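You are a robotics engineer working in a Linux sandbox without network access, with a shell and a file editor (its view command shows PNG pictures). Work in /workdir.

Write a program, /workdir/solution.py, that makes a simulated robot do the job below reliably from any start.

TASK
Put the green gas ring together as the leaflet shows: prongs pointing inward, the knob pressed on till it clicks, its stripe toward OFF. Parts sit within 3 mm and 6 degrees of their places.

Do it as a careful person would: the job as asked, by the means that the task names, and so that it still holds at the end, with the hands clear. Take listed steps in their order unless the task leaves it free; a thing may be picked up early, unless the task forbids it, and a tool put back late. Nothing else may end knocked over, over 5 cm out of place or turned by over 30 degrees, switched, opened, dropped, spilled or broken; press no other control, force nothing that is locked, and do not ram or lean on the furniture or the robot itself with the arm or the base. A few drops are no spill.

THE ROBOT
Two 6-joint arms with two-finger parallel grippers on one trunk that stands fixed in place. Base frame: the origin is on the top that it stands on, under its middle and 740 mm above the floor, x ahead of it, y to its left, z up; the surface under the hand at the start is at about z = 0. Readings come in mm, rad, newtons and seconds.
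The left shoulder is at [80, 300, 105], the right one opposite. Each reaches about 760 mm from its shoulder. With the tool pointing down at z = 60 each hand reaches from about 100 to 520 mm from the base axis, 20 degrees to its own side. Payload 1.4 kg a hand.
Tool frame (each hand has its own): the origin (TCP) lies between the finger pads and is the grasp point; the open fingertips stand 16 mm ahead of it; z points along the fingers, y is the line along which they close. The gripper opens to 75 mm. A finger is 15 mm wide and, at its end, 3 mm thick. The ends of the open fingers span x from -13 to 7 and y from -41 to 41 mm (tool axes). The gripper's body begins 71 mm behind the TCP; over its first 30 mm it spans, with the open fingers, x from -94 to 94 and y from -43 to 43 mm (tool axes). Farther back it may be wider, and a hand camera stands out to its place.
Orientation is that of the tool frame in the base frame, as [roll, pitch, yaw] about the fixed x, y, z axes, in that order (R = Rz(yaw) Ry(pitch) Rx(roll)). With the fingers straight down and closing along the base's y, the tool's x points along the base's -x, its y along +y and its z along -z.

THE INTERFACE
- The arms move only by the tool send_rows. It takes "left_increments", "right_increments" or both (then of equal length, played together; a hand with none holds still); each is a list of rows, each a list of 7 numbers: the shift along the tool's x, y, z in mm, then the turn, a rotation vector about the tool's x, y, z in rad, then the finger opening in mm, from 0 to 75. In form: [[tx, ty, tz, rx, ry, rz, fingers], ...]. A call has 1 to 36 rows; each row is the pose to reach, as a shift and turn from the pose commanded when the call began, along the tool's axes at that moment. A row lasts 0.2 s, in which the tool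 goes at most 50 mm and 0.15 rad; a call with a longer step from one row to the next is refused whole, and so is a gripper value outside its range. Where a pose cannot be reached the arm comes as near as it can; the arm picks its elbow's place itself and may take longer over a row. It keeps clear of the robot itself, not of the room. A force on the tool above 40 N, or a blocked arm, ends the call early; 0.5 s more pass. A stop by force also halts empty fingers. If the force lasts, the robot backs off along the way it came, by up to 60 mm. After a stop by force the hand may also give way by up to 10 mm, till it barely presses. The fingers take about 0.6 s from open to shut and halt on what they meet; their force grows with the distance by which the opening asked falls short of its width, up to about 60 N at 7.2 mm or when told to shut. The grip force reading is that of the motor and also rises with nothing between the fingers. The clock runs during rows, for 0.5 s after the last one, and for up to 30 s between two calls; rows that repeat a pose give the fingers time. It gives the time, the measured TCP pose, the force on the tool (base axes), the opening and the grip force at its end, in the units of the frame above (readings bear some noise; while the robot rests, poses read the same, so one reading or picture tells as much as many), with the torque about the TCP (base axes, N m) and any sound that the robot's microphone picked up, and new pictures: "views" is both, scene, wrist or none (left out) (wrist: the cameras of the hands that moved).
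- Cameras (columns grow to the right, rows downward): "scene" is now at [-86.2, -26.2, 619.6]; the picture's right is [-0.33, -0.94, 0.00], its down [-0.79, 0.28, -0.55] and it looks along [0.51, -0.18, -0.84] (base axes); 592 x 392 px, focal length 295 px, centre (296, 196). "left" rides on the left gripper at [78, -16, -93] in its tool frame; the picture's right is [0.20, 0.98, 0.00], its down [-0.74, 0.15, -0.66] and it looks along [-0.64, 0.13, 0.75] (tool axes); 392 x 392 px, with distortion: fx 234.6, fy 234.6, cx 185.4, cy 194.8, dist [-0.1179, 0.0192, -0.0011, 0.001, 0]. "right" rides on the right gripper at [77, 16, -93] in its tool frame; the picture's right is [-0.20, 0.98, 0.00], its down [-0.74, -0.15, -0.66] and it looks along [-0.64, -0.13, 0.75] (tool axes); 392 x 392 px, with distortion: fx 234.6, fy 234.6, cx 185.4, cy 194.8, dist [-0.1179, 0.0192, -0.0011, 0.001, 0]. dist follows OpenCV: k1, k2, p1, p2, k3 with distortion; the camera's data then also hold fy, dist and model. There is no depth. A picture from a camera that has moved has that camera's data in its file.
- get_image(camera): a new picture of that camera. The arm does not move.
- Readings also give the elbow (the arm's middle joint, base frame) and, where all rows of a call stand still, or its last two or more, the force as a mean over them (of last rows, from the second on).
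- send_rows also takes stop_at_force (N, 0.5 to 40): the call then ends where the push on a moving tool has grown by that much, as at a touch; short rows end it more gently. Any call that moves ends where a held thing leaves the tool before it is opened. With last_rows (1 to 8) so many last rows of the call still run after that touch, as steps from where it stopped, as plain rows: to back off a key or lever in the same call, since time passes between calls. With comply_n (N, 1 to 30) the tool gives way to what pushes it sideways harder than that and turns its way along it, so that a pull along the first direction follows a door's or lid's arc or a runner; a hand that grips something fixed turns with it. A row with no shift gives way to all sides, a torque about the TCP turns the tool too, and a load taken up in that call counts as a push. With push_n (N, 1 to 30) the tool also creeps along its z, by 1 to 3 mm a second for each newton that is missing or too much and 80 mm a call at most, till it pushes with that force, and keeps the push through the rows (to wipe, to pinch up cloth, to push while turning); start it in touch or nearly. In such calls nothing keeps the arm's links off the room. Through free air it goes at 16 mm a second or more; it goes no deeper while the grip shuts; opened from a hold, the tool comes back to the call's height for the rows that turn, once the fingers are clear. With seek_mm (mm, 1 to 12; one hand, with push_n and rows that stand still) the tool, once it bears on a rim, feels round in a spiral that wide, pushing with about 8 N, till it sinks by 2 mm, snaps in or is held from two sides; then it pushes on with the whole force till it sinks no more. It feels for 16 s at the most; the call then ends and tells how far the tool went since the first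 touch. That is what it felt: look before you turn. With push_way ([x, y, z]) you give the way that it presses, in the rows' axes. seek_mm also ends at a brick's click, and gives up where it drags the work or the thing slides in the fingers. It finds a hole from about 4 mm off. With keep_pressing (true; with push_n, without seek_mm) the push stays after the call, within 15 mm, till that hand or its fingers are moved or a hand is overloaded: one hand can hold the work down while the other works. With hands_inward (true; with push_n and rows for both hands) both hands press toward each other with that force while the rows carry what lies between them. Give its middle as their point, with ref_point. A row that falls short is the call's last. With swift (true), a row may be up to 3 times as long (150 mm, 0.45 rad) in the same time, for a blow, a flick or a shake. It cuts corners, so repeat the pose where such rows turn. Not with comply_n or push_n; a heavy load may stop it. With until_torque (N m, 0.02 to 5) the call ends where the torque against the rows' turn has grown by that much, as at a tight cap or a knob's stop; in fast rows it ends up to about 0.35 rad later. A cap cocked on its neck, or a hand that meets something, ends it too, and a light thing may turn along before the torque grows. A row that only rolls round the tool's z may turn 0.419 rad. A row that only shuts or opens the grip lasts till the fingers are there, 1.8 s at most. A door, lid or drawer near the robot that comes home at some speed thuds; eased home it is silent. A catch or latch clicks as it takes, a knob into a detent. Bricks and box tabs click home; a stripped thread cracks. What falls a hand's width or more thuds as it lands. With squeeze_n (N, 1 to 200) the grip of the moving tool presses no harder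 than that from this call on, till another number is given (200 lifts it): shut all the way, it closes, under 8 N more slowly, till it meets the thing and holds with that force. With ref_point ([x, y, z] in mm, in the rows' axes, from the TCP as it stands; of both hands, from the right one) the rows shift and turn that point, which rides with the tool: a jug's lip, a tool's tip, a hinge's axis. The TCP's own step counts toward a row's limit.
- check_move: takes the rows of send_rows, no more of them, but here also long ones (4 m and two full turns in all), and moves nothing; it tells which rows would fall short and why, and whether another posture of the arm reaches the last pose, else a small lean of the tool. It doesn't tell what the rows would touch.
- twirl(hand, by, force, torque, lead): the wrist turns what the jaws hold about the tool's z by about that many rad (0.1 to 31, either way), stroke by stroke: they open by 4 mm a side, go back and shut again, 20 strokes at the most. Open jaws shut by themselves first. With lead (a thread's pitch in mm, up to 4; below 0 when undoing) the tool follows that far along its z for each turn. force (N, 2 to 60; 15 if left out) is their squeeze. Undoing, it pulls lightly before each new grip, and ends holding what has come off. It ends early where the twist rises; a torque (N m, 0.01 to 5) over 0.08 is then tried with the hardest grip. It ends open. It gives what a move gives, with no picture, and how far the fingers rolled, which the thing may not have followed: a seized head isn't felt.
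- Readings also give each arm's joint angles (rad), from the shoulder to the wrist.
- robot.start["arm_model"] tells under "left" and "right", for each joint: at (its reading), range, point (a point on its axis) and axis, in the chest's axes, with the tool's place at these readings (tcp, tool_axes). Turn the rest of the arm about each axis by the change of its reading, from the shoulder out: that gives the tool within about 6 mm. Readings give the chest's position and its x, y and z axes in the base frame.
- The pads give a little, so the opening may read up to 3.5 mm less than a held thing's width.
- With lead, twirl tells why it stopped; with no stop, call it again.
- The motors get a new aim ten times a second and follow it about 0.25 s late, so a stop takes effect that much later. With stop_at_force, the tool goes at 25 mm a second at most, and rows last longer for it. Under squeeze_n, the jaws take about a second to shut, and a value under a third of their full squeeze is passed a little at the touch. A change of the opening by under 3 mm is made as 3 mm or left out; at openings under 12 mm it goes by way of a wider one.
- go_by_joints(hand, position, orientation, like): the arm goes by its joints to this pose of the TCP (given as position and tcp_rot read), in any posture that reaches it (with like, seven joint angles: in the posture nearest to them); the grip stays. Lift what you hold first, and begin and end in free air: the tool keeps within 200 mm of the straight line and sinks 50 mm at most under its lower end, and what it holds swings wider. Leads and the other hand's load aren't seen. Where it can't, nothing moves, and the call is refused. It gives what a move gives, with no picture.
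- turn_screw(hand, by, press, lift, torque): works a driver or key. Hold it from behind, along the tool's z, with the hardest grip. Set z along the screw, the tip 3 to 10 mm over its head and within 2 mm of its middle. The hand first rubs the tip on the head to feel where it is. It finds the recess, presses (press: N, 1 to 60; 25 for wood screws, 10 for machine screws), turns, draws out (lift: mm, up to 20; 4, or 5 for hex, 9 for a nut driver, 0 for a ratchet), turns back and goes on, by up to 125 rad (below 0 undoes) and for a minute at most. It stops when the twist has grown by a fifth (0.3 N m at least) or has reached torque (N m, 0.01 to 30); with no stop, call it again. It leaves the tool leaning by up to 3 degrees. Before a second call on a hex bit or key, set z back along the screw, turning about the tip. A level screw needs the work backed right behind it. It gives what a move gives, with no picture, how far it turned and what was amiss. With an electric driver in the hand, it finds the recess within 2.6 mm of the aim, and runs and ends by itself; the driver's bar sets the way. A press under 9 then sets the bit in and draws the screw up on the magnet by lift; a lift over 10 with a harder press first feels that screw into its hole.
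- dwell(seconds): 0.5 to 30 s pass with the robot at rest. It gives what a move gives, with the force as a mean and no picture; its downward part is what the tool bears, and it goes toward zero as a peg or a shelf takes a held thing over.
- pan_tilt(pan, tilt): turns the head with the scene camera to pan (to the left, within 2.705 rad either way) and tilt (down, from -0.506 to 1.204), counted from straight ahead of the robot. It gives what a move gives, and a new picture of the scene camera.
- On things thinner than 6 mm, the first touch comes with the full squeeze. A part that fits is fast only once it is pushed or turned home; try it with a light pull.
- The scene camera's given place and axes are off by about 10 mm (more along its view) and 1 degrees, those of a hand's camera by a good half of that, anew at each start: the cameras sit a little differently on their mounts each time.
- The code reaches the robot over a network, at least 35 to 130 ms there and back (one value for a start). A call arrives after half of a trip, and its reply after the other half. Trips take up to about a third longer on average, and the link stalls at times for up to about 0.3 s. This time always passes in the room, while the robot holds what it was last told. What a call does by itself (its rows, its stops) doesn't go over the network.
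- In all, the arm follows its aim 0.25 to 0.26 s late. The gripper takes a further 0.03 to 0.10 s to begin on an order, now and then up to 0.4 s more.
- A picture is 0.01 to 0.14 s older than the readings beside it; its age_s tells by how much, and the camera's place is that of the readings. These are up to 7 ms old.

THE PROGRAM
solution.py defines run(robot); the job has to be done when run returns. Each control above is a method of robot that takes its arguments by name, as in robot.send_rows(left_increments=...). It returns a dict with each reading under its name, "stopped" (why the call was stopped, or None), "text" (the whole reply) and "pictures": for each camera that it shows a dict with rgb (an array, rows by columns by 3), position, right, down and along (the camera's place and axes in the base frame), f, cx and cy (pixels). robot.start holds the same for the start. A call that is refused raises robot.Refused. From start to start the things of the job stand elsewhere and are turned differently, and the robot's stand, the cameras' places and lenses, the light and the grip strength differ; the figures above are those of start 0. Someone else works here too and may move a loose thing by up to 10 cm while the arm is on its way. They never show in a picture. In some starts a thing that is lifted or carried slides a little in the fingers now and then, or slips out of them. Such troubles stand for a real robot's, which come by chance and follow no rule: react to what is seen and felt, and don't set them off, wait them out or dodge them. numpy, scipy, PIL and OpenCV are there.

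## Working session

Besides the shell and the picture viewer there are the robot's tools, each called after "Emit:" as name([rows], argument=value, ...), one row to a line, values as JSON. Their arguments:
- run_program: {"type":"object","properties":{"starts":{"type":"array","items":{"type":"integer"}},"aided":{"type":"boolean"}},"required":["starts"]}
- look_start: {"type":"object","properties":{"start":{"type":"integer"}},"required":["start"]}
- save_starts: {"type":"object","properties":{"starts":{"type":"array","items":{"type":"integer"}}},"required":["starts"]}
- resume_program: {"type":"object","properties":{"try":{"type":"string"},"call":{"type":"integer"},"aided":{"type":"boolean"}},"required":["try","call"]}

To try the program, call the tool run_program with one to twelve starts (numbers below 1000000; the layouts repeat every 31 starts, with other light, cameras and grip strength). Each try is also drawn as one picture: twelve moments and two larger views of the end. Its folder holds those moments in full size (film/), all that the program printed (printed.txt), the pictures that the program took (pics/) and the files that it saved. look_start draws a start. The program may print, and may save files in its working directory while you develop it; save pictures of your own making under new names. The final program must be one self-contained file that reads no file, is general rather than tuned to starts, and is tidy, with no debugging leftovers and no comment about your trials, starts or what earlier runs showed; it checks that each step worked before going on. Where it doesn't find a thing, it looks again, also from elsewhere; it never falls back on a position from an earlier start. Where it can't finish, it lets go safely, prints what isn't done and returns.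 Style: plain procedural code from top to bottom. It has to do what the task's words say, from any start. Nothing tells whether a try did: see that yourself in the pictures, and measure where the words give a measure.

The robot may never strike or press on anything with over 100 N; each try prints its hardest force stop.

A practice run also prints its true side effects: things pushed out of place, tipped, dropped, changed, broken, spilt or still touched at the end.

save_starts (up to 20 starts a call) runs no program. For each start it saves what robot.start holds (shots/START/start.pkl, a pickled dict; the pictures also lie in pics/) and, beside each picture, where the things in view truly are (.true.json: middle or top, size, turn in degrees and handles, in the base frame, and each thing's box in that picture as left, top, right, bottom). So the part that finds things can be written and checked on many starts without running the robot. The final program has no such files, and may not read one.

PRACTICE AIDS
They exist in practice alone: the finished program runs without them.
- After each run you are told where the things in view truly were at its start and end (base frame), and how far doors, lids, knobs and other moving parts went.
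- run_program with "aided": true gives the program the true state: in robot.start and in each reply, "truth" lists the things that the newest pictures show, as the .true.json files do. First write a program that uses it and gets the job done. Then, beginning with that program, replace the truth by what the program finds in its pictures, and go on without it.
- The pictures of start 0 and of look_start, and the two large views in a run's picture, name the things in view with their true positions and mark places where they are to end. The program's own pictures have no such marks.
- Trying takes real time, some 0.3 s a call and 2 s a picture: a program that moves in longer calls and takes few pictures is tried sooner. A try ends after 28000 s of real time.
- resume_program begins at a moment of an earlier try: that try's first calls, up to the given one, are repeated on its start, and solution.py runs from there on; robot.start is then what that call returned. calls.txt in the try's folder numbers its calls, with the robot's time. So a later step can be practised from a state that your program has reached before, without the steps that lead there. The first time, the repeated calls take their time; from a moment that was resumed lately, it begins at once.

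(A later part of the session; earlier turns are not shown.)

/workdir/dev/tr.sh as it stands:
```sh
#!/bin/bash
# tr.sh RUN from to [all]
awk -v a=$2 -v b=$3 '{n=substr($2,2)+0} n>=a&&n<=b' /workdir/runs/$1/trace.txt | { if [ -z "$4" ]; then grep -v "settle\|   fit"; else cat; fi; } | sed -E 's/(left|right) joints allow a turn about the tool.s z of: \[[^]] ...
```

Emit:
run_program(starts=[173,175,172,181,177,159,176,179,167,157,158,163], aided=true)

```text
start 173: the program ran to its end; ended at 1144 s after 582 calls; force stops 0; side effects: none; picture: runs/031_start173/film.png
truly, at the start (base frame, mm): gas ring body middle [260.0, 393.0, 37.0], turned -86.0 degrees; enamel drip dish middle [329.0, 737.0, 10.0], turned -56.0 degrees; burner head middle [68.0, 636.0, 16.0], turned 51.0 degrees; brass flame ring middle [203.0, 580.0, 7.0], turned -70.0 degrees; burner cap middle [132.0, 173.0, 8.0], turned -15.0 degrees; iron pot prong middle [357.0, 214.0, 44.0], turned 173.0 degrees; iron pot prong middle [352.0, 175.0, 44.0], turned 173.0 degrees; iron pot prong middle [347.0, 135.0, 44.0], turned 173.0 degrees; iron pot prong middle [341.0, 95.0, 44.0], turned 173.0 degrees; gas ring knob middle [440.0, 153.0, 14.0], turned 100.0 degrees; press bar middle [380.0, -285.0, 7.0], turned -90.0 degrees; leaflet middle [569.0, -285.0, 133.0], turned -90.0 degrees; tofu press base middle [255.0, -285.0, 67.0], turned -90.0 degrees; support rack middle [329.0, 157.0, 12.0], turned -97.0 degrees; long side board middle [335.0, -452.0, 40.0], turned -180.0 degrees; leaflet middle [579.0, 382.0, 133.0], turned -89.0 degrees
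truly, at the end (base frame, mm): gas ring body middle [260.0, 393.0, 37.0], turned -86.0 degrees; enamel drip dish middle [268.0, 394.0, 66.0], turned -28.0 degrees; burner head middle [267.0, 394.0, 77.0], turned -17.0 degrees; brass flame ring middle [267.0, 393.0, 93.0], turned -16.0 degrees; burner cap middle [267.0, 393.0, 102.0], turned 60.0 degrees; iron pot prong middle [357.0, 214.0, 44.0], turned 173.0 degrees; iron pot prong middle [352.0, 175.0, 44.0], turned 173.0 degrees; iron pot prong middle [313.0, 353.0, 92.0], turned -41.0 degrees; iron pot prong middle [341.0, 95.0, 44.0], turned 173.0 degrees; gas ring knob middle [440.0, 153.0, 14.0], turned 100.0 degrees; support rack middle [329.0, 157.0, 12.0], turned -97.0 degrees; leaflet middle [579.0, 382.0, 133.0], turned -89.0 degrees; long board rack middle [335.0, -473.0, 10.0], turned -90.0 degrees; rubber buffer middle [197.0, -55.0, 8.0], turned 90.0 degrees; tofu press base middle [255.0, -285.0, 67.0], turned -90.0 degrees; drain plate middle [275.0, -85.0, 6.0], turned -90.0 degrees
aborted 2112

start 175: the program ran to its end; ended at 734 s after 349 calls; force stops 0; side effects: none; picture: runs/031_start175/film.png
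truly, at the start (base frame, mm): gas ring body middle [276.0, 165.0, 37.0], turned -90.0 degrees; enamel drip dish middle [367.0, 375.0, 10.0], turned -177.0 degrees; burner head middle [141.0, 420.0, 16.0], turned 132.0 degrees; brass flame ring middle [-9.0, 212.0, 7.0], turned -119.0 degrees; burner cap middle [73.0, -92.0, 8.0], turned -72.0 degrees; iron pot prong middle [275.0, 22.0, 44.0], turned 174.0 degrees; iron pot prong middle [271.0, -18.0, 44.0], turned 174.0 degrees; iron pot prong middle [267.0, -58.0, 44.0], turned 174.0 degrees; iron pot prong middle [264.0, -98.0, 44.0], turned 174.0 degrees; gas ring knob middle [355.0, -7.0, 14.0], turned 51.0 degrees; wooden plunger middle [320.0, -335.0, 29.0], turned -90.0 degrees; leaflet middle [557.0, 182.0, 133.0], turned -91.0 degrees; drain plate middle [225.0, -335.0, 6.0], turned -90.0 degrees; leaflet middle [519.0, -535.0, 133.0], turned -90.0 degrees; press bar middle [330.0, -535.0, 7.0], turned -90.0 degrees; rubber buffer middle [147.0, -305.0, 8.0], turned 90.0 degrees
truly, at the end (base frame, mm): gas ring body middle [276.0, 165.0, 37.0], turned -90.0 degrees; enamel drip dish middle [284.0, 164.0, 66.0], turned 113.0 degrees; burner head middle [284.0, 165.0, 77.0], turned 145.0 degrees; brass flame ring middle [-9.0, 212.0, 7.0], turned -119.0 degrees; burner cap middle [73.0, -92.0, 8.0], turned -72.0 degrees; iron pot prong middle [275.0, 22.0, 44.0], turned 174.0 degrees; iron pot prong middle [271.0, -18.0, 44.0], turned 174.0 degrees; iron pot prong middle [267.0, -58.0, 44.0], turned 174.0 degrees; iron pot prong middle [264.0, -98.0, 44.0], turned 174.0 degrees; gas ring knob middle [355.0, -7.0, 14.0], turned 51.0 degrees; support rack middle [249.0, -36.0, 12.0], turned -96.0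 degrees; leaflet middle [557.0, 182.0, 133.0], turned -91.0 degrees; tomato cup middle [125.0, 815.0, 21.0], turned -76.0 degrees
aborted 1457

start 172: the program ran to its end; ended at 998 s after 469 calls; force stops 0; side effects: none; picture: runs/031_start172/film.png
truly, at the start (base frame, mm): gas ring body middle [361.0, -138.0, 37.0], turned -42.0 degrees; enamel drip dish middle [138.0, 113.0, 10.0], turned -142.0 degrees; burner head middle [263.0, 40.0, 16.0], turned -61.0 degrees; brass flame ring middle [184.0, -27.0, 7.0], turned -124.0 degrees; burner cap middle [395.0, -484.0, 8.0], turned -123.0 degrees; iron pot prong middle [534.0, -208.0, 44.0], turned -116.0 degrees; iron pot prong middle [570.0, -225.0, 44.0], turned -116.0 degrees; iron pot prong middle [606.0, -243.0, 44.0], turned -116.0 degrees; iron pot prong middle [642.0, -261.0, 44.0], turned -116.0 degrees; gas ring knob middle [379.0, -379.0, 14.0], turned -64.0 degrees; support rack middle [579.0, -252.0, 12.0], turned -26.0 degrees; rubber buffer middle [602.0, -536.0, 8.0], turned 135.0 degrees; leaflet middle [548.0, 49.0, 133.0], turned -42.0 degrees; drain plate middle [679.0, -502.0, 6.0], turned -45.0 degrees; wooden plunger middle [746.0, -435.0, 29.0], turned -45.0 degrees
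truly, at the end (base frame, mm): gas ring body middle [361.0, -138.0, 37.0], turned -42.0 degrees; enamel drip dish middle [366.0, -132.0, 66.0], turned 108.0 degrees; burner head middle [366.0, -132.0, 77.0], turned -112.0 degrees; brass flame ring middle [366.0, -132.0, 93.0], turned -123.0 degrees; burner cap middle [365.0, -132.0, 102.0], turned -62.0 degrees; iron pot prong middle [434.0, -129.0, 90.0], turned 4.0 degrees; iron pot prong middle [362.0, -64.0, 90.0], turned 93.0 degrees; iron pot prong middle [298.0, -136.0, 90.0], turned -176.0 degrees; iron pot prong middle [370.0, -200.0, 90.0], turned -86.0 degrees; gas ring knob middle [292.0, -216.0, 73.0], turned -42.0 degrees; leaflet middle [-103.0, 674.0, 133.0], turned -45.0 degrees; omelette cup middle [-339.0, 375.0, 21.0], turned -54.0 degrees; bean cup middle [-276.0, 304.0, 21.0], turned -39.0 degrees; tomato cup middle [-205.0, 240.0, 21.0], turned -31.0 degrees
The gas ring is put together.

start 181: the program ran to its end; ended at 1071 s after 521 calls; force stops 0; side effects: none; picture: runs/031_start181/film.png
truly, at the start (base frame, mm): gas ring body middle [355.0, -157.0, 37.0], turned -45.0 degrees; enamel drip dish middle [199.0, -24.0, 10.0], turned 33.0 degrees; burner head middle [94.0, -127.0, 16.0], turned -155.0 degrees; brass flame ring middle [170.0, 144.0, 7.0], turned -101.0 degrees; burner cap middle [497.0, -487.0, 8.0], turned 161.0 degrees; iron pot prong middle [497.0, -253.0, 44.0], turned -150.0 degrees; iron pot prong middle [517.0, -288.0, 44.0], turned -150.0 degrees; iron pot prong middle [537.0, -322.0, 44.0], turned -150.0 degrees; iron pot prong middle [557.0, -357.0, 44.0], turned -150.0 degrees; gas ring knob middle [702.0, -248.0, 14.0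], turned 66.0 degrees; leaflet middle [498.0, 112.0, 133.0], turned -52.0 degrees; rubber buffer middle [602.0, -536.0, 8.0], turned 135.0 degrees
truly, at the end (base frame, mm): gas ring body middle [355.0, -157.0, 37.0], turned -45.0 degrees; enamel drip dish middle [361.0, -151.0, 66.0], turned -103.0 degrees; burner head middle [361.0, -152.0, 77.0], turned 152.0 degrees; brass flame ring middle [361.0, -152.0, 93.0], turned -45.0 degrees; burner cap middle [362.0, -152.0, 102.0], turned -121.0 degrees; iron pot prong middle [428.0, -151.0, 90.0], turned 0.0 degrees; iron pot prong middle [360.0, -83.0, 90.0], turned 90.0 degrees; iron pot prong middle [361.0, -219.0, 90.0], turned -90.0 degrees; iron pot prong middle [293.0, -152.0, 90.0], turned -180.0 degrees; gas ring knob middle [281.0, -231.0, 73.0], turned -45.0 degrees; leaflet middle [-103.0, 674.0, 133.0], turned -45.0 degrees; omelette cup middle [-339.0, 375.0, 21.0], turned -54.0 degrees; bean cup middle [-276.0, 304.0, 21.0], turned -39.0 degrees; tomato cup middle [-205.0, 240.0, 21.0], turned -31.0 degrees
The gas ring is put together.

start 177: the program ran to its end; ended at 992 s after 476 calls; force stops 0; side effects: none; picture: runs/031_start177/film.png
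truly, at the start (base frame, mm): gas ring body middle [329.0, -12.0, 37.0], turned -91.0 degrees; enamel drip dish middle [361.0, 228.0, 10.0], turned -160.0 degrees; burner head middle [130.0, 91.0, 16.0], turned -35.0 degrees; brass flame ring middle [188.0, 253.0, 7.0], turned 103.0 degrees; burner cap middle [252.0, -288.0, 8.0], turned -6.0 degrees; iron pot prong middle [373.0, -157.0, 44.0], turned 176.0 degrees; iron pot prong middle [371.0, -197.0, 44.0], turned 176.0 degrees; iron pot prong middle [368.0, -237.0, 44.0], turned 176.0 degrees; iron pot prong middle [365.0, -277.0, 44.0], turned 176.0 degrees; gas ring knob middle [111.0, -102.0, 14.0], turned 139.0 degrees; support rack middle [349.0, -215.0, 12.0], turned -94.0 degrees; wooden plunger middle [370.0, -485.0, 29.0], turned -90.0 degrees; drain plate middle [275.0, -485.0, 6.0], turned -90.0 degrees; leaflet middle [587.0, 112.0, 133.0], turned -90.0 degrees; rubber buffer middle [197.0, -520.0, 8.0], turned 90.0 degrees; press bar middle [380.0, -685.0, 7.0], turned -90.0 degrees
truly, at the end (base frame, mm): gas ring body middle [329.0, -12.0, 37.0], turned -91.0 degrees; enamel drip dish middle [337.0, -13.0, 66.0], turned 174.0 degrees; burner head middle [337.0, -13.0, 77.0], turned -13.0 degrees; brass flame ring middle [337.0, -13.0, 93.0], turned 139.0 degrees; burner cap middle [338.0, -13.0, 102.0], turned 53.0 degrees; iron pot prong middle [288.0, -60.0, 90.0], turned -136.0 degrees; iron pot prong middle [290.0, 37.0, 90.0], turned 134.0 degrees; iron pot prong middle [384.0, -62.0, 90.0], turned -46.0 degrees; iron pot prong middle [387.0, 35.0, 90.0], turned 44.0 degrees; gas ring knob middle [225.0, -10.0, 73.0], turned -91.0 degrees; tomato cup middle [175.0, 665.0, 21.0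], turned -76.0 degrees; rubber buffer middle [197.0, -520.0, 8.0], turned 90.0 degrees; tofu press base middle [255.0, -685.0, 67.0], turned -90.0 degrees; rubber buffer middle [197.0, -455.0, 8.0], turned 90.0 degrees; drain plate middle [275.0, -485.0, 6.0], turned -90.0 degrees; bean cup middle [170.0, 760.0, 21.0], turned -84.0 degrees
The gas ring is put together.

start 159: the program ran to its end; ended at 1093 s after 535 calls; force stops 0; side effects: none; picture: runs/031_start159/film.png
truly, at the start (base frame, mm): gas ring body middle [344.0, 19.0, 37.0], turned -90.0 degrees; enamel drip dish middle [380.0, 218.0, 10.0], turned 89.0 degrees; burner head middle [144.0, 201.0, 16.0], turned -132.0 degrees; brass flame ring middle [387.0, 352.0, 7.0], turned 82.0 degrees; burner cap middle [3.0, -123.0, 8.0], turned 2.0 degrees; iron pot prong middle [284.0, -159.0, 44.0], turned -171.0 degrees; iron pot prong middle [291.0, -198.0, 44.0], turned -171.0 degrees; iron pot prong middle [297.0, -238.0, 44.0], turned -171.0 degrees; iron pot prong middle [304.0, -277.0, 44.0], turned -171.0 degrees; gas ring knob middle [115.0, -121.0, 14.0], turned 29.0 degrees; support rack middle [274.0, -221.0, 12.0], turned -81.0 degrees; wooden plunger middle [370.0, -485.0, 29.0], turned -90.0 degrees; drain plate middle [275.0, -485.0, 6.0], turned -90.0 degrees; rubber buffer middle [197.0, -520.0, 8.0], turned 90.0 degrees; leaflet middle [606.0, -30.0, 133.0], turned -90.0 degrees; press bar middle [380.0, -685.0, 7.0], turned -90.0 degrees
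truly, at the end (base frame, mm): gas ring body middle [344.0, 20.0, 37.0], turned -90.0 degrees; enamel drip dish middle [352.0, 19.0, 66.0], turned 67.0 degrees; burner head middle [352.0, 19.0, 77.0], turned -79.0 degrees; brass flame ring middle [352.0, 19.0, 93.0], turned 10.0 degrees; burner cap middle [353.0, 19.0, 102.0], turned 75.0 degrees; iron pot prong middle [303.0, 68.0, 90.0], turned 135.0 degrees; iron pot prong middle [400.0, -28.0, 90.0], turned -45.0 degrees; iron pot prong middle [400.0, 68.0, 90.0], turned 45.0 degrees; iron pot prong middle [304.0, -29.0, 90.0], turned -135.0 degrees; gas ring knob middle [240.0, 19.0, 73.0], turned -88.0 degrees; tomato cup middle [175.0, 665.0, 21.0], turned -76.0 degrees; tofu press base middle [255.0, -685.0, 67.0], turned -90.0 degrees; bean cup middle [170.0, 760.0, 21.0], turned -84.0 degrees; press bar middle [380.0, -685.0, 7.0], turned -90.0 degrees; omelette cup middle [175.0, 855.0, 21.0], turned -99.0 degrees; long side board middle [335.0, -852.0, 40.0], turned -180.0 degrees
The gas ring is put together.

start 176: the program ran to its end; ended at 1028 s after 503 calls; force stops 0; side effects: none; picture: runs/031_start176/film.png
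truly, at the start (base frame, mm): gas ring body middle [312.0, 5.0, 37.0], turned -90.0 degrees; enamel drip dish middle [345.0, 230.0, 10.0], turned -107.0 degrees; burner head middle [122.0, 123.0, 16.0], turned 67.0 degrees; brass flame ring middle [287.0, 400.0, 7.0], turned -124.0 degrees; burner cap middle [159.0, -242.0, 8.0], turned 44.0 degrees; iron pot prong middle [344.0, -169.0, 44.0], turned 162.0 degrees; iron pot prong middle [332.0, -207.0, 44.0], turned 162.0 degrees; iron pot prong middle [320.0, -245.0, 44.0], turned 162.0 degrees; iron pot prong middle [307.0, -283.0, 44.0], turned 162.0 degrees; gas ring knob middle [112.0, -70.0, 14.0], turned -155.0 degrees; support rack middle [307.0, -220.0, 12.0], turned -108.0 degrees; wooden plunger middle [370.0, -485.0, 29.0], turned -90.0 degrees; drain plate middle [275.0, -485.0, 6.0], turned -90.0 degrees; leaflet middle [588.0, -63.0, 133.0], turned -89.0 degrees; rubber buffer middle [197.0, -520.0, 8.0], turned 90.0 degrees; press bar middle [380.0, -685.0, 7.0], turned -90.0 degrees
truly, at the end (base frame, mm): gas ring body middle [312.0, 5.0, 37.0], turned -90.0 degrees; enamel drip dish middle [320.0, 5.0, 66.0], turned -81.0 degrees; burner head middle [320.0, 5.0, 77.0], turned 92.0 degrees; brass flame ring middle [320.0, 4.0, 93.0], turned 164.0 degrees; burner cap middle [320.0, 4.0, 102.0], turned -135.0 degrees; iron pot prong middle [368.0, 53.0, 90.0], turned 45.0 degrees; iron pot prong middle [368.0, -43.0, 90.0], turned -45.0 degrees; iron pot prong middle [272.0, 53.0, 90.0], turned 135.0 degrees; iron pot prong middle [272.0, -43.0, 90.0], turned -135.0 degrees; gas ring knob middle [208.0, 5.0, 73.0], turned -90.0 degrees; tomato cup middle [175.0, 665.0, 21.0], turned -76.0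 degrees; tofu press base middle [255.0, -685.0, 67.0], turned -90.0 degrees; rubber buffer middle [197.0, -455.0, 8.0], turned 90.0 degrees; bean cup middle [170.0, 760.0, 21.0], turned -84.0 degrees; wooden plunger middle [370.0, -485.0, 29.0], turned -90.0 degrees; press bar middle [380.0, -685.0, 7.0], turned -90.0 degrees
The gas ring is put together.

start 179: the program ran to its end; ended at 767 s after 411 calls; force stops 0; side effects: none; picture: runs/031_start179/film.png
truly, at the start (base frame, mm): gas ring body middle [264.0, 256.0, 37.0], turned -92.0 degrees; enamel drip dish middle [318.0, 519.0, 10.0], turned 125.0 degrees; burner head middle [123.0, 544.0, 16.0], turned -60.0 degrees; brass flame ring middle [-10.0, 411.0, 7.0], turned 62.0 degrees; burner cap middle [125.0, -23.0, 8.0], turned 99.0 degrees; iron pot prong middle [265.0, 62.0, 44.0], turned -167.0 degrees; iron pot prong middle [274.0, 23.0, 44.0], turned -167.0 degrees; iron pot prong middle [283.0, -16.0, 44.0], turned -167.0 degrees; iron pot prong middle [292.0, -55.0, 44.0], turned -167.0 degrees; gas ring knob middle [366.0, 36.0, 14.0], turned 43.0 degrees; wooden plunger middle [320.0, -235.0, 29.0], turned -90.0 degrees; leaflet middle [549.0, 269.0, 133.0], turned -96.0 degrees; leaflet middle [519.0, -435.0, 133.0], turned -90.0 degrees; press bar middle [330.0, -435.0, 7.0], turned -90.0 degrees; drain plate middle [225.0, -235.0, 6.0], turned -90.0 degrees; tofu press base middle [205.0, -435.0, 67.0], turned -90.0 degrees
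truly, at the end (base frame, mm): gas ring body middle [264.0, 256.0, 37.0], turned -92.0 degrees; enamel drip dish middle [272.0, 255.0, 66.0], turned 136.0 degrees; burner head middle [272.0, 255.0, 77.0], turned -133.0 degrees; brass flame ring middle [272.0, 255.0, 93.0], turned -159.0 degrees; burner cap middle [272.0, 255.0, 102.0], turned 112.0 degrees; iron pot prong middle [222.0, 209.0, 90.0], turned -137.0 degrees; iron pot prong middle [226.0, 305.0, 90.0], turned 133.0 degrees; iron pot prong middle [318.0, 206.0, 90.0], turned -47.0 degrees; iron pot prong middle [322.0, 302.0, 90.0], turned 43.0 degrees; gas ring knob middle [160.0, 259.0, 73.0], turned -94.0 degrees; long side board middle [285.0, -602.0, 40.0], turned -180.0 degrees; long side board middle [285.0, -644.0, 40.0], turned -180.0 degrees; tofu press base middle [205.0, -435.0, 67.0], turned -90.0 degrees; long board rack middle [285.0, -623.0, 10.0], turned -90.0 degrees; press bar middle [330.0, -435.0, 7.0], turned -90.0 degrees; leaflet middle [519.0, -435.0, 133.0], turned -90.0 degrees
The gas ring is put together.

start 167: the program ran to its end; ended at 842 s after 421 calls; force stops 0; side effects: none; picture: runs/031_start167/film.png
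truly, at the start (base frame, mm): gas ring body middle [285.0, -4.0, 37.0], turned -92.0 degrees; enamel drip dish middle [429.0, 286.0, 10.0], turned 117.0 degrees; burner head middle [255.0, 226.0, 16.0], turned -178.0 degrees; brass flame ring middle [78.0, 124.0, 7.0], turned 61.0 degrees; burner cap middle [255.0, -171.0, 8.0], turned 88.0 degrees; iron pot prong middle [364.0, -171.0, 44.0], turned -168.0 degrees; iron pot prong middle [372.0, -210.0, 44.0], turned -168.0 degrees; iron pot prong middle [381.0, -249.0, 44.0], turned -168.0 degrees; iron pot prong middle [389.0, -288.0, 44.0], turned -168.0 degrees; gas ring knob middle [162.0, -214.0, 14.0], turned -37.0 degrees; support rack middle [357.0, -234.0, 12.0], turned -78.0 degrees; wooden plunger middle [370.0, -485.0, 29.0], turned -90.0 degrees; drain plate middle [275.0, -485.0, 6.0], turned -90.0 degrees; leaflet middle [592.0, -48.0, 133.0], turned -98.0 degrees; rubber buffer middle [197.0, -520.0, 8.0], turned 90.0 degrees; press bar middle [380.0, -685.0, 7.0], turned -90.0 degrees
truly, at the end (base frame, mm): gas ring body middle [285.0, -4.0, 37.0], turned -92.0 degrees; enamel drip dish middle [294.0, -4.0, 66.0], turned 43.0 degrees; burner head middle [294.0, -4.0, 77.0], turned 155.0 degrees; brass flame ring middle [294.0, -4.0, 93.0], turned 69.0 degrees; burner cap middle [295.0, -4.0, 102.0], turned 25.0 degrees; iron pot prong middle [247.0, 46.0, 90.0], turned 133.0 degrees; iron pot prong middle [343.0, 43.0, 90.0], turned 43.0 degrees; iron pot prong middle [340.0, -53.0, 90.0], turned -47.0 degrees; iron pot prong middle [244.0, -50.0, 90.0], turned -137.0 degrees; gas ring knob middle [181.0, 0.0, 73.0], turned -91.0 degrees; tomato cup middle [175.0, 665.0, 21.0], turned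 -76.0 degrees; tofu press base middle [255.0, -685.0, 67.0], turned -90.0 degrees; bean cup middle [170.0, 760.0, 21.0], turned -84.0 degrees; press bar middle [380.0, -685.0, 7.0], turned -90.0 degrees; omelette cup middle [175.0, 855.0, 21.0], turned -99.0 degrees; long side board middle [335.0, -852.0, 40.0], turned -180.0 degrees
The gas ring is put together.

start 157: the program ran to its end; ended at 1040 s after 494 calls; force stops 0; side effects: none; picture: runs/031_start157/film.png
truly, at the start (base frame, mm): gas ring body middle [337.0, 104.0, 37.0], turned -97.0 degrees; enamel drip dish middle [379.0, 408.0, 10.0], turned -159.0 degrees; burner head middle [207.0, 345.0, 16.0], turned -36.0 degrees; burner cap middle [247.0, -141.0, 8.0], turned -156.0 degrees; iron pot prong middle [371.0, -85.0, 44.0], turned -180.0 degrees; iron pot prong middle [371.0, -125.0, 44.0], turned -180.0 degrees; iron pot prong middle [371.0, -165.0, 44.0], turned -180.0 degrees; iron pot prong middle [371.0, -205.0, 44.0], turned -180.0 degrees; gas ring knob middle [163.0, -192.0, 14.0], turned -152.0 degrees; wooden plunger middle [370.0, -385.0, 29.0], turned -90.0 degrees; drain plate middle [275.0, -385.0, 6.0], turned -90.0 degrees; support rack middle [351.0, -145.0, 12.0], turned -90.0 degrees; rubber buffer middle [197.0, -355.0, 8.0], turned 90.0 degrees; press bar middle [380.0, -585.0, 7.0], turned -90.0 degrees; leaflet middle [622.0, 67.0, 133.0], turned -90.0 degrees; leaflet middle [569.0, -585.0, 133.0], turned -90.0 degrees
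truly, at the end (base frame, mm): gas ring body middle [337.0, 104.0, 37.0], turned -97.0 degrees; enamel drip dish middle [345.0, 102.0, 66.0], turned 124.0 degrees; burner head middle [345.0, 103.0, 77.0], turned -89.0 degrees; brass flame ring middle [345.0, 104.0, 93.0], turned 47.0 degrees; burner cap middle [345.0, 104.0, 102.0], turned -126.0 degrees; iron pot prong middle [303.0, 156.0, 90.0], turned 128.0 degrees; iron pot prong middle [291.0, 61.0, 90.0], turned -142.0 degrees; iron pot prong middle [387.0, 49.0, 90.0], turned -52.0 degrees; iron pot prong middle [398.0, 145.0, 90.0], turned 38.0 degrees; gas ring knob middle [234.0, 116.0, 73.0], turned -96.0 degrees; tofu press base middle [255.0, -585.0, 67.0], turned -90.0 degrees; tomato cup middle [175.0, 765.0, 21.0], turned -76.0 degrees; long side board middle [335.0, -752.0, 40.0], turned -180.0 degrees; press bar middle [380.0, -585.0, 7.0], turned -90.0 degrees; drain plate middle [275.0, -385.0, 6.0], turned -90.0 degrees; rubber buffer middle [197.0, -355.0, 8.0], turned 90.0 degrees
The gas ring is put together.

start 158: the program ran to its end; ended at 1064 s after 528 calls; force stops 0; side effects: none; picture: runs/031_start158/film.png
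truly, at the start (base frame, mm): gas ring body middle [331.0, 110.0, 37.0], turned -96.0 degrees; enamel drip dish middle [413.0, 429.0, 10.0], turned -134.0 degrees; burner head middle [243.0, 321.0, 16.0], turned 0.0 degrees; brass flame ring middle [160.0, 298.0, 7.0], turned -14.0 degrees; burner cap middle [163.0, -98.0, 8.0], turned -157.0 degrees; iron pot prong middle [309.0, -92.0, 44.0], turned -155.0 degrees; iron pot prong middle [325.0, -128.0, 44.0], turned -155.0 degrees; iron pot prong middle [342.0, -165.0, 44.0], turned -155.0 degrees; iron pot prong middle [359.0, -201.0, 44.0], turned -155.0 degrees; gas ring knob middle [450.0, -138.0, 14.0], turned -106.0 degrees; wooden plunger middle [370.0, -385.0, 29.0], turned -90.0 degrees; drain plate middle [275.0, -385.0, 6.0], turned -90.0 degrees; support rack middle [316.0, -155.0, 12.0], turned -65.0 degrees; rubber buffer middle [197.0, -355.0, 8.0], turned 90.0 degrees; leaflet middle [605.0, 75.0, 133.0], turned -90.0 degrees; press bar middle [380.0, -585.0, 7.0], turned -90.0 degrees
truly, at the end (base frame, mm): gas ring body middle [331.0, 110.0, 37.0], turned -96.0 degrees; enamel drip dish middle [338.0, 109.0, 66.0], turned 149.0 degrees; burner head middle [339.0, 109.0, 77.0], turned -30.0 degrees; brass flame ring middle [339.0, 109.0, 93.0], turned 148.0 degrees; burner cap middle [339.0, 109.0, 102.0], turned -175.0 degrees; iron pot prong middle [382.0, 57.0, 90.0], turned -51.0 degrees; iron pot prong middle [296.0, 162.0, 90.0], turned 129.0 degrees; iron pot prong middle [391.0, 152.0, 90.0], turned 39.0 degrees; iron pot prong middle [286.0, 67.0, 90.0], turned -141.0 degrees; gas ring knob middle [227.0, 121.0, 73.0], turned -95.0 degrees; tofu press base middle [255.0, -585.0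, 67.0], turned -90.0 degrees; tomato cup middle [175.0, 765.0, 21.0], turned -76.0 degrees; long side board middle [335.0, -752.0, 40.0], turned -180.0 degrees; press bar middle [380.0, -585.0, 7.0], turned -90.0 degrees; drain plate middle [275.0, -385.0, 6.0], turned -90.0 degrees; long side board middle [335.0, -794.0, 40.0], turned -180.0 degrees
The gas ring is put together.

start 163: the program ran to its end; ended at 983 s after 477 calls; force stops 0; side effects: none; picture: runs/031_start163/film.png
truly, at the start (base frame, mm): gas ring body middle [339.0, 149.0, 37.0], turned -94.0 degrees; enamel drip dish middle [352.0, 393.0, 10.0], turned -122.0 degrees; burner head middle [187.0, 359.0, 16.0], turned 154.0 degrees; brass flame ring middle [208.0, 470.0, 7.0], turned -153.0 degrees; burner cap middle [77.0, -93.0, 8.0], turned -13.0 degrees; iron pot prong middle [416.0, -29.0, 44.0], turned 178.0 degrees; iron pot prong middle [414.0, -69.0, 44.0], turned 178.0 degrees; iron pot prong middle [413.0, -109.0, 44.0], turned 178.0 degrees; iron pot prong middle [412.0, -149.0, 44.0], turned 178.0 degrees; gas ring knob middle [154.0, -218.0, 14.0], turned -144.0 degrees; wooden plunger middle [370.0, -335.0, 29.0], turned -90.0 degrees; drain plate middle [275.0, -335.0, 6.0], turned -90.0 degrees; leaflet middle [600.0, 184.0, 133.0], turned -91.0 degrees; rubber buffer middle [197.0, -305.0, 8.0], turned 90.0 degrees; support rack middle [394.0, -88.0, 12.0], turned -92.0 degrees; press bar middle [380.0, -535.0, 7.0], turned -90.0 degrees
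truly, at the end (base frame, mm): gas ring body middle [339.0, 149.0, 37.0], turned -94.0 degrees; enamel drip dish middle [347.0, 148.0, 66.0], turned -149.0 degrees; burner head middle [347.0, 148.0, 77.0], turned 103.0 degrees; brass flame ring middle [347.0, 148.0, 93.0], turned 71.0 degrees; burner cap middle [347.0, 149.0, 102.0], turned 31.0 degrees; iron pot prong middle [303.0, 200.0, 90.0], turned 131.0 degrees; iron pot prong middle [296.0, 104.0, 90.0], turned -139.0 degrees; iron pot prong middle [398.0, 193.0, 90.0], turned 41.0 degrees; iron pot prong middle [392.0, 97.0, 90.0], turned -49.0 degrees; gas ring knob middle [235.0, 156.0, 73.0], turned -94.0 degrees; tofu press base middle [255.0, -535.0, 67.0], turned -90.0 degrees; long side board middle [335.0, -702.0, 40.0], turned -180.0 degrees; long side board middle [335.0, -744.0, 40.0], turned -180.0 degrees; press bar middle [380.0, -535.0, 7.0], turned -90.0 degrees; long board rack middle [335.0, -723.0, 10.0], turned -90.0 degrees; tomato cup middle [175.0, 815.0, 21.0], turned -76.0 degrees
The gas ring is put together.
```

```bash
cd /workdir; python3 dev/sum.py 031 | cut -c1-900; for d in runs/031*; do tail -1 $d/trace.txt; done
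```

```text
031_start157 1040s  |diL8 2 |heL8 0 |riL8 0 |caL16 1 |prR16d 2 |prL16d 0 |prR16d felt#86(5/9) 1 |prL8d -0 |prL23d 1 |prR16d 1 |knR-10 snap#127 0
031_start158 1064s  |diL8 1 |heL0 0 |riL-27 2 |caL8 -0 |prR16d felt#68(2/15) 0 |prL16d -1 |prR16d -0 |prL8d 0 |prR16d felt#105(-1/21) 5#108 |prL8d -1 |prR16d felt#126(-1/14) 1 |knR23 snap#139 0
031_start159 1093s  |diL8 S#30(9mm,2d) 3 <#35 lost sight of the head> Fhe#35 |heL8 2 |riL16 2 |caR-10 -1 |prR16d 1 |prL0d 1 |prR16d 1 |prL23d 1 |prR8d 1 |prL-19d felt#117(-0/20) -0 |prR8d 1 |knR16 snap#139 0
031_start163 983s  |diL8 3 |heL8 1 |riL8 2 |caL8 -1 |prR23d 1 |prL16d 2 |prR23d 1 |prL8d -0 |prL23d 1 |prR23d 1 |knL23 snap#124 0
031_start167 842s  |diL8 4#33 |heL8 1 |riL8 2 |caR16 -1 |prR-10d 2 |prR23d 1 |prR-10d 1 |prR0d 0 |prR8d 0 |knR8e snap#114 0
031_start172 998s  |diR8 2 |heR8 1 |riR8 2 |caR8 0 |prR23d 0 |prR16d 0 |prR-19d -1 |prR8d 14#94 felt#94(1/-1) 14#98 4#101 |prR46 1 |prR39e 1 |knR8 snap#131 0
031_start173 1143s  |diL8 3 |heL8 2 |riL8 0 |caL0 1 |prL8d felt#63(6/6) 1 |prL0d 19#76 felt#76(7/-1) 11#80 9#83 11#86 felt#86(0/1) 14#90 11#93 <#93 the prong 2 does not go into its place> 5#96 <#99 the prong 2 does not sit right> |prL0d 3 |prL0d felt#113(4/21) 6#116* |prL8d 8#129 felt#129(2/0) 5#132* |prL8d 7#143* |prL8d 6#153* |prL8d felt#164(0/11) 4#167*
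031_start175 734s  <#17 lost sight of the stove>** |diL8 2 |heL8 0 Fri#73 <#74 lost sight of the ring> Fri#74 <#77 lost sight of the stove> Fst#77 Fri#86* Fst#90 Fri#99* Fst#102
031_start176 1028s  |diL8 3 |heL8 1 |riL8 0 |caR-10 -1 |prR16d 1 |prL-19d 1 |prR16d 1 |prL23d 1 |prL53 1 |prR16d 1 |knL0 snap#130 0
031_start177 992s  |diL8 3 |heR8 <#36 lost sight of the head> Fhe#36 |heL8 S#41(16mm,1d) 0 |riL-10 0 |caR16 0 |prR-10d 2 |prR29d 1 |prR-10d felt#88(8/10) 1 |prR-10d 2 |prR16d 1 |knR0 snap#118 0
031_start179 767s  |diL8 3 |heL8 2 |riL0 <#49 stopped in row 6 (left hand): the held thing left the tool; the comman> <#49 the left arm was stopped: stopped in row 6 (left hand): the held thing> Fri#49 |riL0 0 |caL0 1 |prL8d 2 |prL16d 1 |prL8d -2 |prL0d -2 |knL8e snap#114 0
031_start181 1071s  |diR8 3 |heR8 2 |riR8 1 |caR16 -0 |prR16d 2 |prR16d -2 |prR16d 2 |prR8d -0 |prR23d felt#108(9/10) 3 |prR23d felt#119(6/5) 1 |knR44e~t |knR0 snap#136 0
1040 #129 real 1987 cpu 157
1064 #141 real 2004 cpu 166
1093 #141 real 2037 cpu 164
983 #126 real 1934 cpu 150
842 #116 real 1779 cpu 150
998 #133 real 2013 cpu 220
1143 #170 real 2112 cpu 171
734 #102 real 1457 cpu 192
1028 #132 real 1953 cpu 157
992 #120 real 1930 cpu 159
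767 #116 real 1714 cpu 161
1071 #138 real 2011 cpu 169
```

```bash
cd /workdir; W=200 dev/tr.sh 031_start175 0 103 | cut -c1-200 | head -130
```

```text
38 #7   stove [73, 75, 75, 68, 73, 75]
38 #7   leaflet [472.1 205.7]
98 #13 FOUND stove st 300,175 le 472,206 ra 258,-20 kn 369,6 ca 80,-79 di 363,400 ri -15,225 he 160,392
101 #14   leaflet [479.24 195.52]
101 #14 FIND rack
123 #17 SETBACK lost sight of the stove
127 #17 FIND stove
164 #25   stove [74, 73, 76, 74, 73, 76, 66]
186 #26 FOUND stove st 301,174 le 479,196 ra 258,-20 kn 369,6 ca 80,-79 di 363,400 ri -15,225 he 160,392
186 #26 FIND dish
190 #27   spot dish dish 0.54
190 #27 FOUND dish [384. 384.] 0
190 #27 FIND ring
211 #30 SETBACK lost sight of the stove
215 #30 FIND stove
251 #38   stove [74, 74, 75, 74, 73, 76]
274 #39 FOUND stove st 305,176 le 479,196 ra 258,-20 kn 369,6 ca 80,-79 di 384,384 ri -15,225 he 160,392
274 #39 FIND head
284 #40   spot head head 0.62
284 #40 FOUND head [154. 429.] 0
284 #40 FIND cap
305 #43 SETBACK lost sight of the stove
308 #43 FIND stove
308 #43   no reach left [0.6, -0.6, 1.97, 1.5, 1.57, 0.0] 19 left hand would fall short: row 18, 19 (row 18: the arm would meet the other arm; short by 7.0 mm and 0.035 rad; no clear posture reaches t
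308 #43   no reach left [0.6, -0.6, 1.97, 1.5, 1.57, 0.0] 20 left hand would fall short: row 18, 19, 20 (row 18: the arm would meet the other arm; short by 7.0 mm and 0.035 rad; no clear posture reach
308 #43   no reach left [0.6, -0.6, 1.97, 1.5, 1.57, 0.0] 19 left hand would fall short: row 18, 19 (row 18: the arm would meet the other arm; short by 15.0 mm and 0.07 rad; no clear posture reaches t
340 #51   stove [74, 74, 74, 74, 73, 75]
364 #52 FOUND stove st 302,176 le 479,196 ra 258,-20 kn 369,6 ca 80,-79 di 384,384 ri -15,225 he 154,429
364 #52 FIND knob
367 #53   spot knob knob 0.65
367 #53 FOUND knob [374.   1.] 141
379 #54 LEG dish left 1.78 8 3 stove [0. 0.]
392 #57 grip dish [ 1.07  0.84 -0.1  -0.12  0.3  -0.12]
396 #58    true [ 13.4 -45.   21.9] [-17.8  -5.1   1.4] 3 -174.00 4.90
396 #58    held dish 0.38 0.39
401 #59    true [ 15.8 -64.   24.9] [-12.2  -4.2   2.2] 3 116.00 4.90
401 #59    held dish 0.52 0.53
401 #59 align dish [-5.67  9.19 54.17 -1.02 -2.27  2.89]
405 #60    true [ 17.  -65.9  24.3] [-18.2  -5.6  -2.2] 1 113.00 4.90
405 #60    held dish 0.49 0.49
405 #60 align dish [-1.76  1.65 31.09 -0.07  0.65  0.04]
414 #61    true [ 16.6 -66.1  23.9] [-17.9  -5.7  -1.9] 0 113.00 4.90
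414 #61    held dish 0.46 0.47
414 #61 align dish [-0.73 -0.69 20.74 -0.1   0.11 -0.33]
419 #61 sink dish [ 0.08  0.61 10.89  0.1  -0.03 -0.11]
424 #61 sink dish [ 1.37  1.12  2.06  0.16 -0.42 -0.09]
424 #62    true [ 18.1 -66.7  24. ] [-19.3  -6.4  -2.4] 1 113.00 4.90
424 #62    held dish 0.43 0.33
424 #62 after dish [ 1.44  0.37  1.89 -0.   -0.28  0.09]
428 #63 placed dish 0.54 372 [ 1.15 -0.03  1.91 -0.03 -0.23  0.  ]
435 #64 LEG head left 2.07 8 54 stove [0. 0.]
461 #67 grip head [ 0.69 -0.91 -0.56  0.18  0.18 -0.04]
466 #68    true [16.2 -8.7  5.8] [-15.9  -8.7  -2. ] 1 132.00 52.90
466 #68    held head 0.57 0.44
471 #69    true [18.3 -3.3  4.2] [-17.3  -7.4  -1.6] 1 145.00 52.90
471 #69    held head 0.59 0.59
471 #69 align head [ 0.12  1.38 60.75  0.17 -0.29 -0.07]
476 #70    true [18.8 -2.8  3.5] [-17.8  -7.   -1. ] 1 145.00 52.90
476 #70    held head 0.55 0.56
476 #70 align head [ 0.5   1.67 27.18  0.51  0.28  0.06]
480 #71    true [18.8 -2.6  3.9] [-17.8  -6.8  -1.5] 0 145.00 52.90
480 #71    held head 0.53 0.53
480 #71 align head [-0.18  0.72 16.79  0.19 -0.05 -0.01]
485 #71 sink head [-0.29  0.5   5.85 -0.08  0.   -0.1 ]
489 #71 sink head [-0.21 -0.24  0.04 -0.1  -0.28 -0.09]
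489 #72    true [18.6 -1.6  3. ] [-18.   -5.8  -0.7] 0 145.00 52.90
489 #72    held head 0.70 0.70
489 #72 after head [-0.54  0.32  0.08  0.14 -0.12 -0.13]
493 #73 placed head 0.72 292 [-0.78  0.01  0.69  0.    0.39 -0.  ]
493 #73 FIND ring
501 #74   spot ring ring 0.66
501 #74 FOUND ring [ 10. 215.] 0
501 #74 SETBACK lost sight of the ring
515 #74 FIND ring
538 #77 SETBACK lost sight of the stove
543 #77 FIND stove
579 #85   stove [67, 69, 67, 51]
609 #86 FOUND stove st 303,175 le 479,196 ra 258,-20 kn 374,1 ca 80,-79
609 #86 FIND ring
641 #90 SETBACK lost sight of the stove
644 #90 FIND stove
682 #98   stove [68, 50, 68, 70]
714 #99 FOUND stove st 300,171 le 479,196 ra 258,-20 kn 374,1 ca 80,-79
714 #99 FIND ring
734 #102 SETBACK lost sight of the stove
734 #102 FIND stove
734 #102 real 1457 cpu 192
```

```bash
cd /workdir; W=200 dev/tr.sh 031_start173 66 118 | cut -c1-160 | head -190
```

```text
431 #66    true [-14.3   2.   22. ] [-2.4  4.8 -1.2] 1 139.00 5.40
431 #66    prong -0.12 0.16 0.03 True
431 #66 align prong 2 [ 0.24 -0.77 19.77 -0.08 -0.03  0.02]
436 #66 sink prong 2 [ 0.05 -0.47  8.87  0.06 -0.04 -0.37]
440 #66 sink prong 2 [ 0.01 -0.1   0.95  0.43 -0.05  0.06]
440 #66 after prong 2 [ 0.01 -0.1   0.95  0.43 -0.05  0.06]
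450 #67 placed prong 2 0.84 161 [ 0.54 -0.05  0.45  0.49 -0.24  0.45]
456 #68 LEG prong 2 left 2.01 0 7 stove [ 62. -62.]
474 #71 grip prong 2 [-0.7  -2.17 -0.86  0.69 -0.16 -0.16]
479 #72 grip prong 2 [ 0.06 -0.71 -0.63  0.17 -0.    0.13]
484 #73    true [14.5 -3.4 14.1] [-1.2  5.7 -2.7] 1 139.00 5.20
484 #73    prong 1.16 1.06 -0.45 True
493 #74    true [24.3  7.6 20.5] [ 1.8  8.4 -8.2] 10 -40.00 5.20
493 #74    prong 0.47 -0.27 0.34 True
493 #74 align prong 2 [-0.23  0.04 70.73  0.15  1.23  0.39]
498 #75    true [25.   7.  21.2] [ 0.1  9.1 -9.2] 9 -41.00 5.20
498 #75    prong -0.45 -0.29 0.14 True
498 #75 align prong 2 [-1.33  0.09 30.14  0.28 -0.26  0.2 ]
502 #76    true [24.3  7.6 20.5] [ 1.1  9.3 -9.5] 9 -41.00 5.20
502 #76    prong -0.70 -0.22 0.14 True
502 #76 align prong 2 [-0.21 -0.22 21.17 -0.33 -0.21 -0.43]
507 #76 sink prong 2 [-0.39 -0.99 19.42 -0.96  0.96 -0.05]
507 #76 after prong 2 [-0.39 -0.99 19.42 -0.96  0.96 -0.05]
521 #76 press [3.7, 0.4, 4.9]
522 #76 FELT 7.42 -0.70
523 #77    true [24.1  7.6 21.1] [ 1.3  8.9 -2.3] 9 -41.00 5.20
523 #77    prong -0.37 -0.32 0.24 True
523 #77 align prong 2 [-8.21  3.69 18.    0.34  0.31  0.36]
527 #78    true [24.2  6.2 20.6] [ 0.3  8.  -2. ] 9 -41.00 5.20
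527 #78    prong -0.13 -0.47 0.37 True
527 #78 align prong 2 [-0.39  0.29 30.89  0.16  0.15 -0.02]
532 #79    true [24.5  6.4 20.4] [ 0.2  8.5 -1.6] 9 -41.00 5.20
532 #79    prong 1.27 2.48 -0.99 True
532 #79 align prong 2 [ 2.99 -1.13 20.42 -0.47 -1.48  0.01]
536 #80    true [24.8  6.  20.9] [ 1.3  6.9 -1.3] 10 -41.00 5.20
536 #80    prong 0.89 1.38 -0.37 True
536 #80 align prong 2 [ 0.19  0.98 20.53  0.19  0.57 -0.21]
541 #80 sink prong 2 [-0.58 -0.79 11.64 -0.37  0.45  0.17]
546 #80 sink prong 2 [-0.23 -1.87 10.85 -1.22  0.88  0.03]
546 #80 after prong 2 [-0.23 -1.87 10.85 -1.22  0.88  0.03]
552 #81    true [25.4  6.9 20.5] [ 0.9  8.5 -1. ] 10 -41.00 5.20
552 #81    prong -1.75 -2.96 1.54 True
552 #81 align prong 2 [-5.74 -2.02 30.79  0.33  2.15  0.18]
556 #82    true [24.6  6.2 20.3] [-1.4  9.6 -2.5] 8 -41.00 5.20
556 #82    prong 0.57 1.86 -0.41 True
556 #82 align prong 2 [ 4.36  0.2  31.77 -0.32 -1.83 -0.3 ]
561 #83    true [24.4  6.2 20.3] [ 1.4  7.  -1.2] 10 -41.00 5.20
561 #83    prong 1.40 2.64 -0.96 True
561 #83 align prong 2 [ 0.62 -0.27 18.23 -0.17 -0.75  0.02]
566 #83 sink prong 2 [-0.54 -1.24 10.13 -0.56  0.14  0.12]
570 #83 sink prong 2 [-0.46 -2.05  9.33 -0.94  0.8   0.12]
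570 #83 after prong 2 [-0.46 -2.05  9.33 -0.94  0.8   0.12]
576 #84    true [24.9  7.  20.5] [ 2.   7.6 -0.8] 11 -41.00 5.20
576 #84    prong -1.30 -3.25 1.59 True
576 #84 align prong 2 [-4.28 -1.98 31.7  -0.08  2.64 -0.28]
581 #85    true [23.9  6.9 20.5] [-0.7  9.8 -2.3] 8 -41.00 5.20
581 #85    prong -0.09 -0.12 -0.06 True
581 #85 align prong 2 [ 2.54 -0.7  18.62 -0.21 -1.42  0.46]
586 #86    true [24.2  6.6 21.1] [ 0.6  8.3 -2.5] 9 -41.00 5.20
586 #86    prong 0.65 1.44 -0.37 True
586 #86 align prong 2 [ 1.48  0.27 17.85  0.06 -0.56 -0.05]
590 #86 sink prong 2 [-0.01 -1.42 11.68 -0.31  0.36  0.11]
595 #86 sink prong 2 [-0.03 -2.16 10.96 -0.86  1.08 -0.02]
595 #86 after prong 2 [-0.03 -2.16 10.96 -0.86  1.08 -0.02]
609 #86 press [4.1, 0.2, 3.4]
610 #86 FELT 0.10 0.65
611 #87    true [24.9  7.1 20.7] [ 0.5  9.  -1.9] 10 -41.00 5.20
611 #87    prong -0.46 -2.15 1.66 True
611 #87 align prong 2 [-10.87   3.85  17.82   0.47   2.11  -0.  ]
616 #88    true [23.7  5.8 21.5] [-0.4  8.1 -2.3] 8 -41.00 5.20
616 #88    prong -0.31 -2.63 2.07 True
616 #88 align prong 2 [-1.33  0.43 33.11 -0.22  0.48 -0.11]
620 #89    true [24.4  5.8 21.3] [-1.1  8.8 -1.8] 7 -41.00 5.20
620 #89    prong 0.16 1.00 -0.12 True
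620 #89 align prong 2 [ 2.98  0.43 17.16  0.35 -2.08 -0.17]
625 #90    true [24.4  5.9 20.8] [ 0.8  7.2 -1.7] 9 -41.00 5.20
625 #90    prong 1.02 1.65 -0.44 True
625 #90 align prong 2 [ 1.86 -0.26 21.15 -0.45 -0.58  0.07]
629 #90 sink prong 2 [ 1.34  0.12 13.94 -0.25  0.16  0.08]
629 #90 after prong 2 [ 1.34  0.12 13.94 -0.25  0.16  0.08]
635 #91    true [25.2  6.1 20.7] [ 0.7  7.6 -1. ] 10 -41.00 5.20
635 #91    prong -1.07 -3.05 1.16 True
635 #91 align prong 2 [-3.68  1.62 35.31  0.    1.64 -0.21]
640 #92    true [24.4  6.2 20.7] [-1.5  9.7 -2.4] 8 -41.00 5.20
640 #92    prong -0.35 -1.09 0.62 True
640 #92 align prong 2 [ 1.72 -0.12 18.54 -0.06 -0.48  0.12]
644 #93    true [25.   6.  20.8] [-0.8  8.9 -2. ] 9 -41.00 5.20
644 #93    prong 0.19 0.74 0.17 True
644 #93 align prong 2 [ 1.53 -0.35 18.14 -0.01 -0.56 -0.02]
649 #93 sink prong 2 [-0.92  0.43 11.39 -0.11  0.26 -0.14]
654 #93 sink prong 2 [-1.02  0.52 10.73 -0.88  0.85 -0.11]
654 #93 after prong 2 [-1.02  0.52 10.73 -0.88  0.85 -0.11]
660 #93 SETBACK the prong 2 does not go into its place
670 #94    true [14.4 -3.1 24.4] [-1.8  6.7 -4.6] 14 140.00 5.20
670 #94    prong -1.17 -4.49 2.86 True
670 #94 align prong 2 [-6.21  2.11 67.89  6.71  4.45 -0.6 ]
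675 #95    true [13.4 -3.5 23.5] [ 0.4  4.5 -4.9] 8 139.00 5.20
675 #95    prong -2.04 -4.29 3.16 True
675 #95 align prong 2 [-1.18 -1.57 32.36 -0.13  0.63  0.11]
683 #96    true [13.8 -2.7 23.8] [-0.1  3.8 -6. ] 8 139.00 5.20
683 #96    prong -2.01 -3.23 2.13 True
683 #96 align prong 2 [ 0.18  0.01 19.49 -0.01 -0.91  0.02]
688 #96 sink prong 2 [-0.19  0.29 12.87  0.39  0.05 -0.24]
693 #96 sink prong 2 [ 1.89  0.46  5.33  0.78 -0.26 -0.35]
693 #96 after prong 2 [ 1.89  0.46  5.33  0.78 -0.26 -0.35]
703 #97 placed prong 2 0.64 142 [ 0.03  1.64  4.07  0.62  6.83 -0.22]
707 #98 placed prong 2 0.77 154 [-0.08 -0.55  5.39 -0.36  6.7  -1.43]
710 #99 placed prong 2 0.69 126 [-0.35  1.42  4.05  0.31  7.1  -0.05]
710 #99 SETBACK the prong 2 does not sit right
718 #100 LEG prong 2 left 2.34 0 7 stove [-62.  62.]
731 #102 grip prong 2 [-0.17 -1.71  0.3   0.96 -0.25 -0.12]
736 #103    true [17.2 -3.6 17.7] [ 1.2  3.8 -5.3] 7 139.00 5.40
736 #103    prong -0.22 0.62 -0.39 False
738 #104    true [17.8 -3.1 18. ] [ 1.3  3.8 -5.5] 10 140.00 5.40
738 #104    prong 0.21 0.49 -0.28 False
738 #104 align prong 2 [ 1.46 -3.57 65.43  5.45  0.93 -0.12]
743 #105    true [17.4 -3.3 17.9] [ 0.9  3.8 -5.4] 7 139.00 5.40
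743 #105    prong 0.50 0.43 -0.27 True
743 #105 align prong 2 [-0.65 -1.32 30.67 -0.2   0.07 -0.09]
747 #106    true [17.  -3.5 17.8] [ 0.7  4.1 -5. ] 7 139.00 5.40
747 #106    prong 1.06 0.31 -0.15 True
747 #106 align prong 2 [-0.44 -0.05 18.14  0.01  0.22 -0.12]
752 #106 sink prong 2 [ 0.29 -0.24  7.58 -0.   -0.01  0.05]
756 #106 sink prong 2 [ 0.3   0.27  3.17  0.41  0.09 -0.14]
756 #106 after prong 2 [ 0.3   0.27  3.17  0.41  0.09 -0.14]
760 #107 placed prong 2 0.38 154 [-0.53  1.56  0.18  0.4  -0.89  8.27]
764 #108 LEG prong 2 left 1.97 0 7 stove [ 62. -62.]
777 #110 grip prong 2 [ 0.28 -0.93 -0.5   1.16 -0.31 -0.4 ]
783 #111    true [17.1 -4.5 11.6] [1.3 4.9 0. ] 6 139.00 5.20
783 #111    prong 12.10 -1.09 1.29 False
792 #112    true [26.9  6.8 15.5] [-2.1 10.3  8.6] 17 -41.00 5.20
792 #112    prong -2.12 -1.36 0.34 False
792 #112 align prong 2 [ 2.2   3.27 81.85 -2.92  3.33  0.32]
797 #113    true [26.7  7.  15.4] [-1.7 10.9 -5.7] 13 -41.00 5.20
797 #113    prong 20.79 -0.20 0.76 False
797 #113 align prong 2 [-0.13 -0.22  8.78 -0.1   0.33  0.  ]
805 #113 press [2.7, -0.5, 0.3]
806 #113 FELT 3.54 20.79
807 #114    true [26.6  7.7 15.9] [-0.2 10.6 -0.7] 13 -41.00 5.20
807 #114    prong -0.58 0.51 -0.38 True
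807 #114 align prong 2 [-7.51  4.41 18.09  0.62 -0.97 -0.08]
812 #115    true [26.5  7.  14.9] [-0.5  9.8 -0.5] 14 -41.00 5.20
812 #115    prong -1.10 0.35 -0.39 True
812 #115 align prong 2 [-0.57 -0.18 33.18 -0.18 -0.26 -0.24]
816 #116    true [26.9  6.6 15.1] [-1.2  9.9 -1.3] 14 -41.00 5.20
816 #116    prong 0.68 1.41 -1.02 True
816 #116 align prong 2 [ 1.73  0.35 17.21  0.12 -0.74  0.24]
821 #116 sink prong 2 [-1.08 -1.1   9.53 -0.26  0.38 -0.  ]
825 #116 sink prong 2 [-0.85 -1.13  6.47 -0.65  0.38  0.04]
825 #116 after prong 2 [-0.85 -1.13  6.47 -0.65  0.38  0.04]
836 #117 placed prong 2 0.74 112 [-0.68 -1.39  6.98  0.78 14.87  2.87]
839 #118 placed prong 2 0.52 160 [-0.32 -1.75  7.07 -0.05 13.86  5.24]
```

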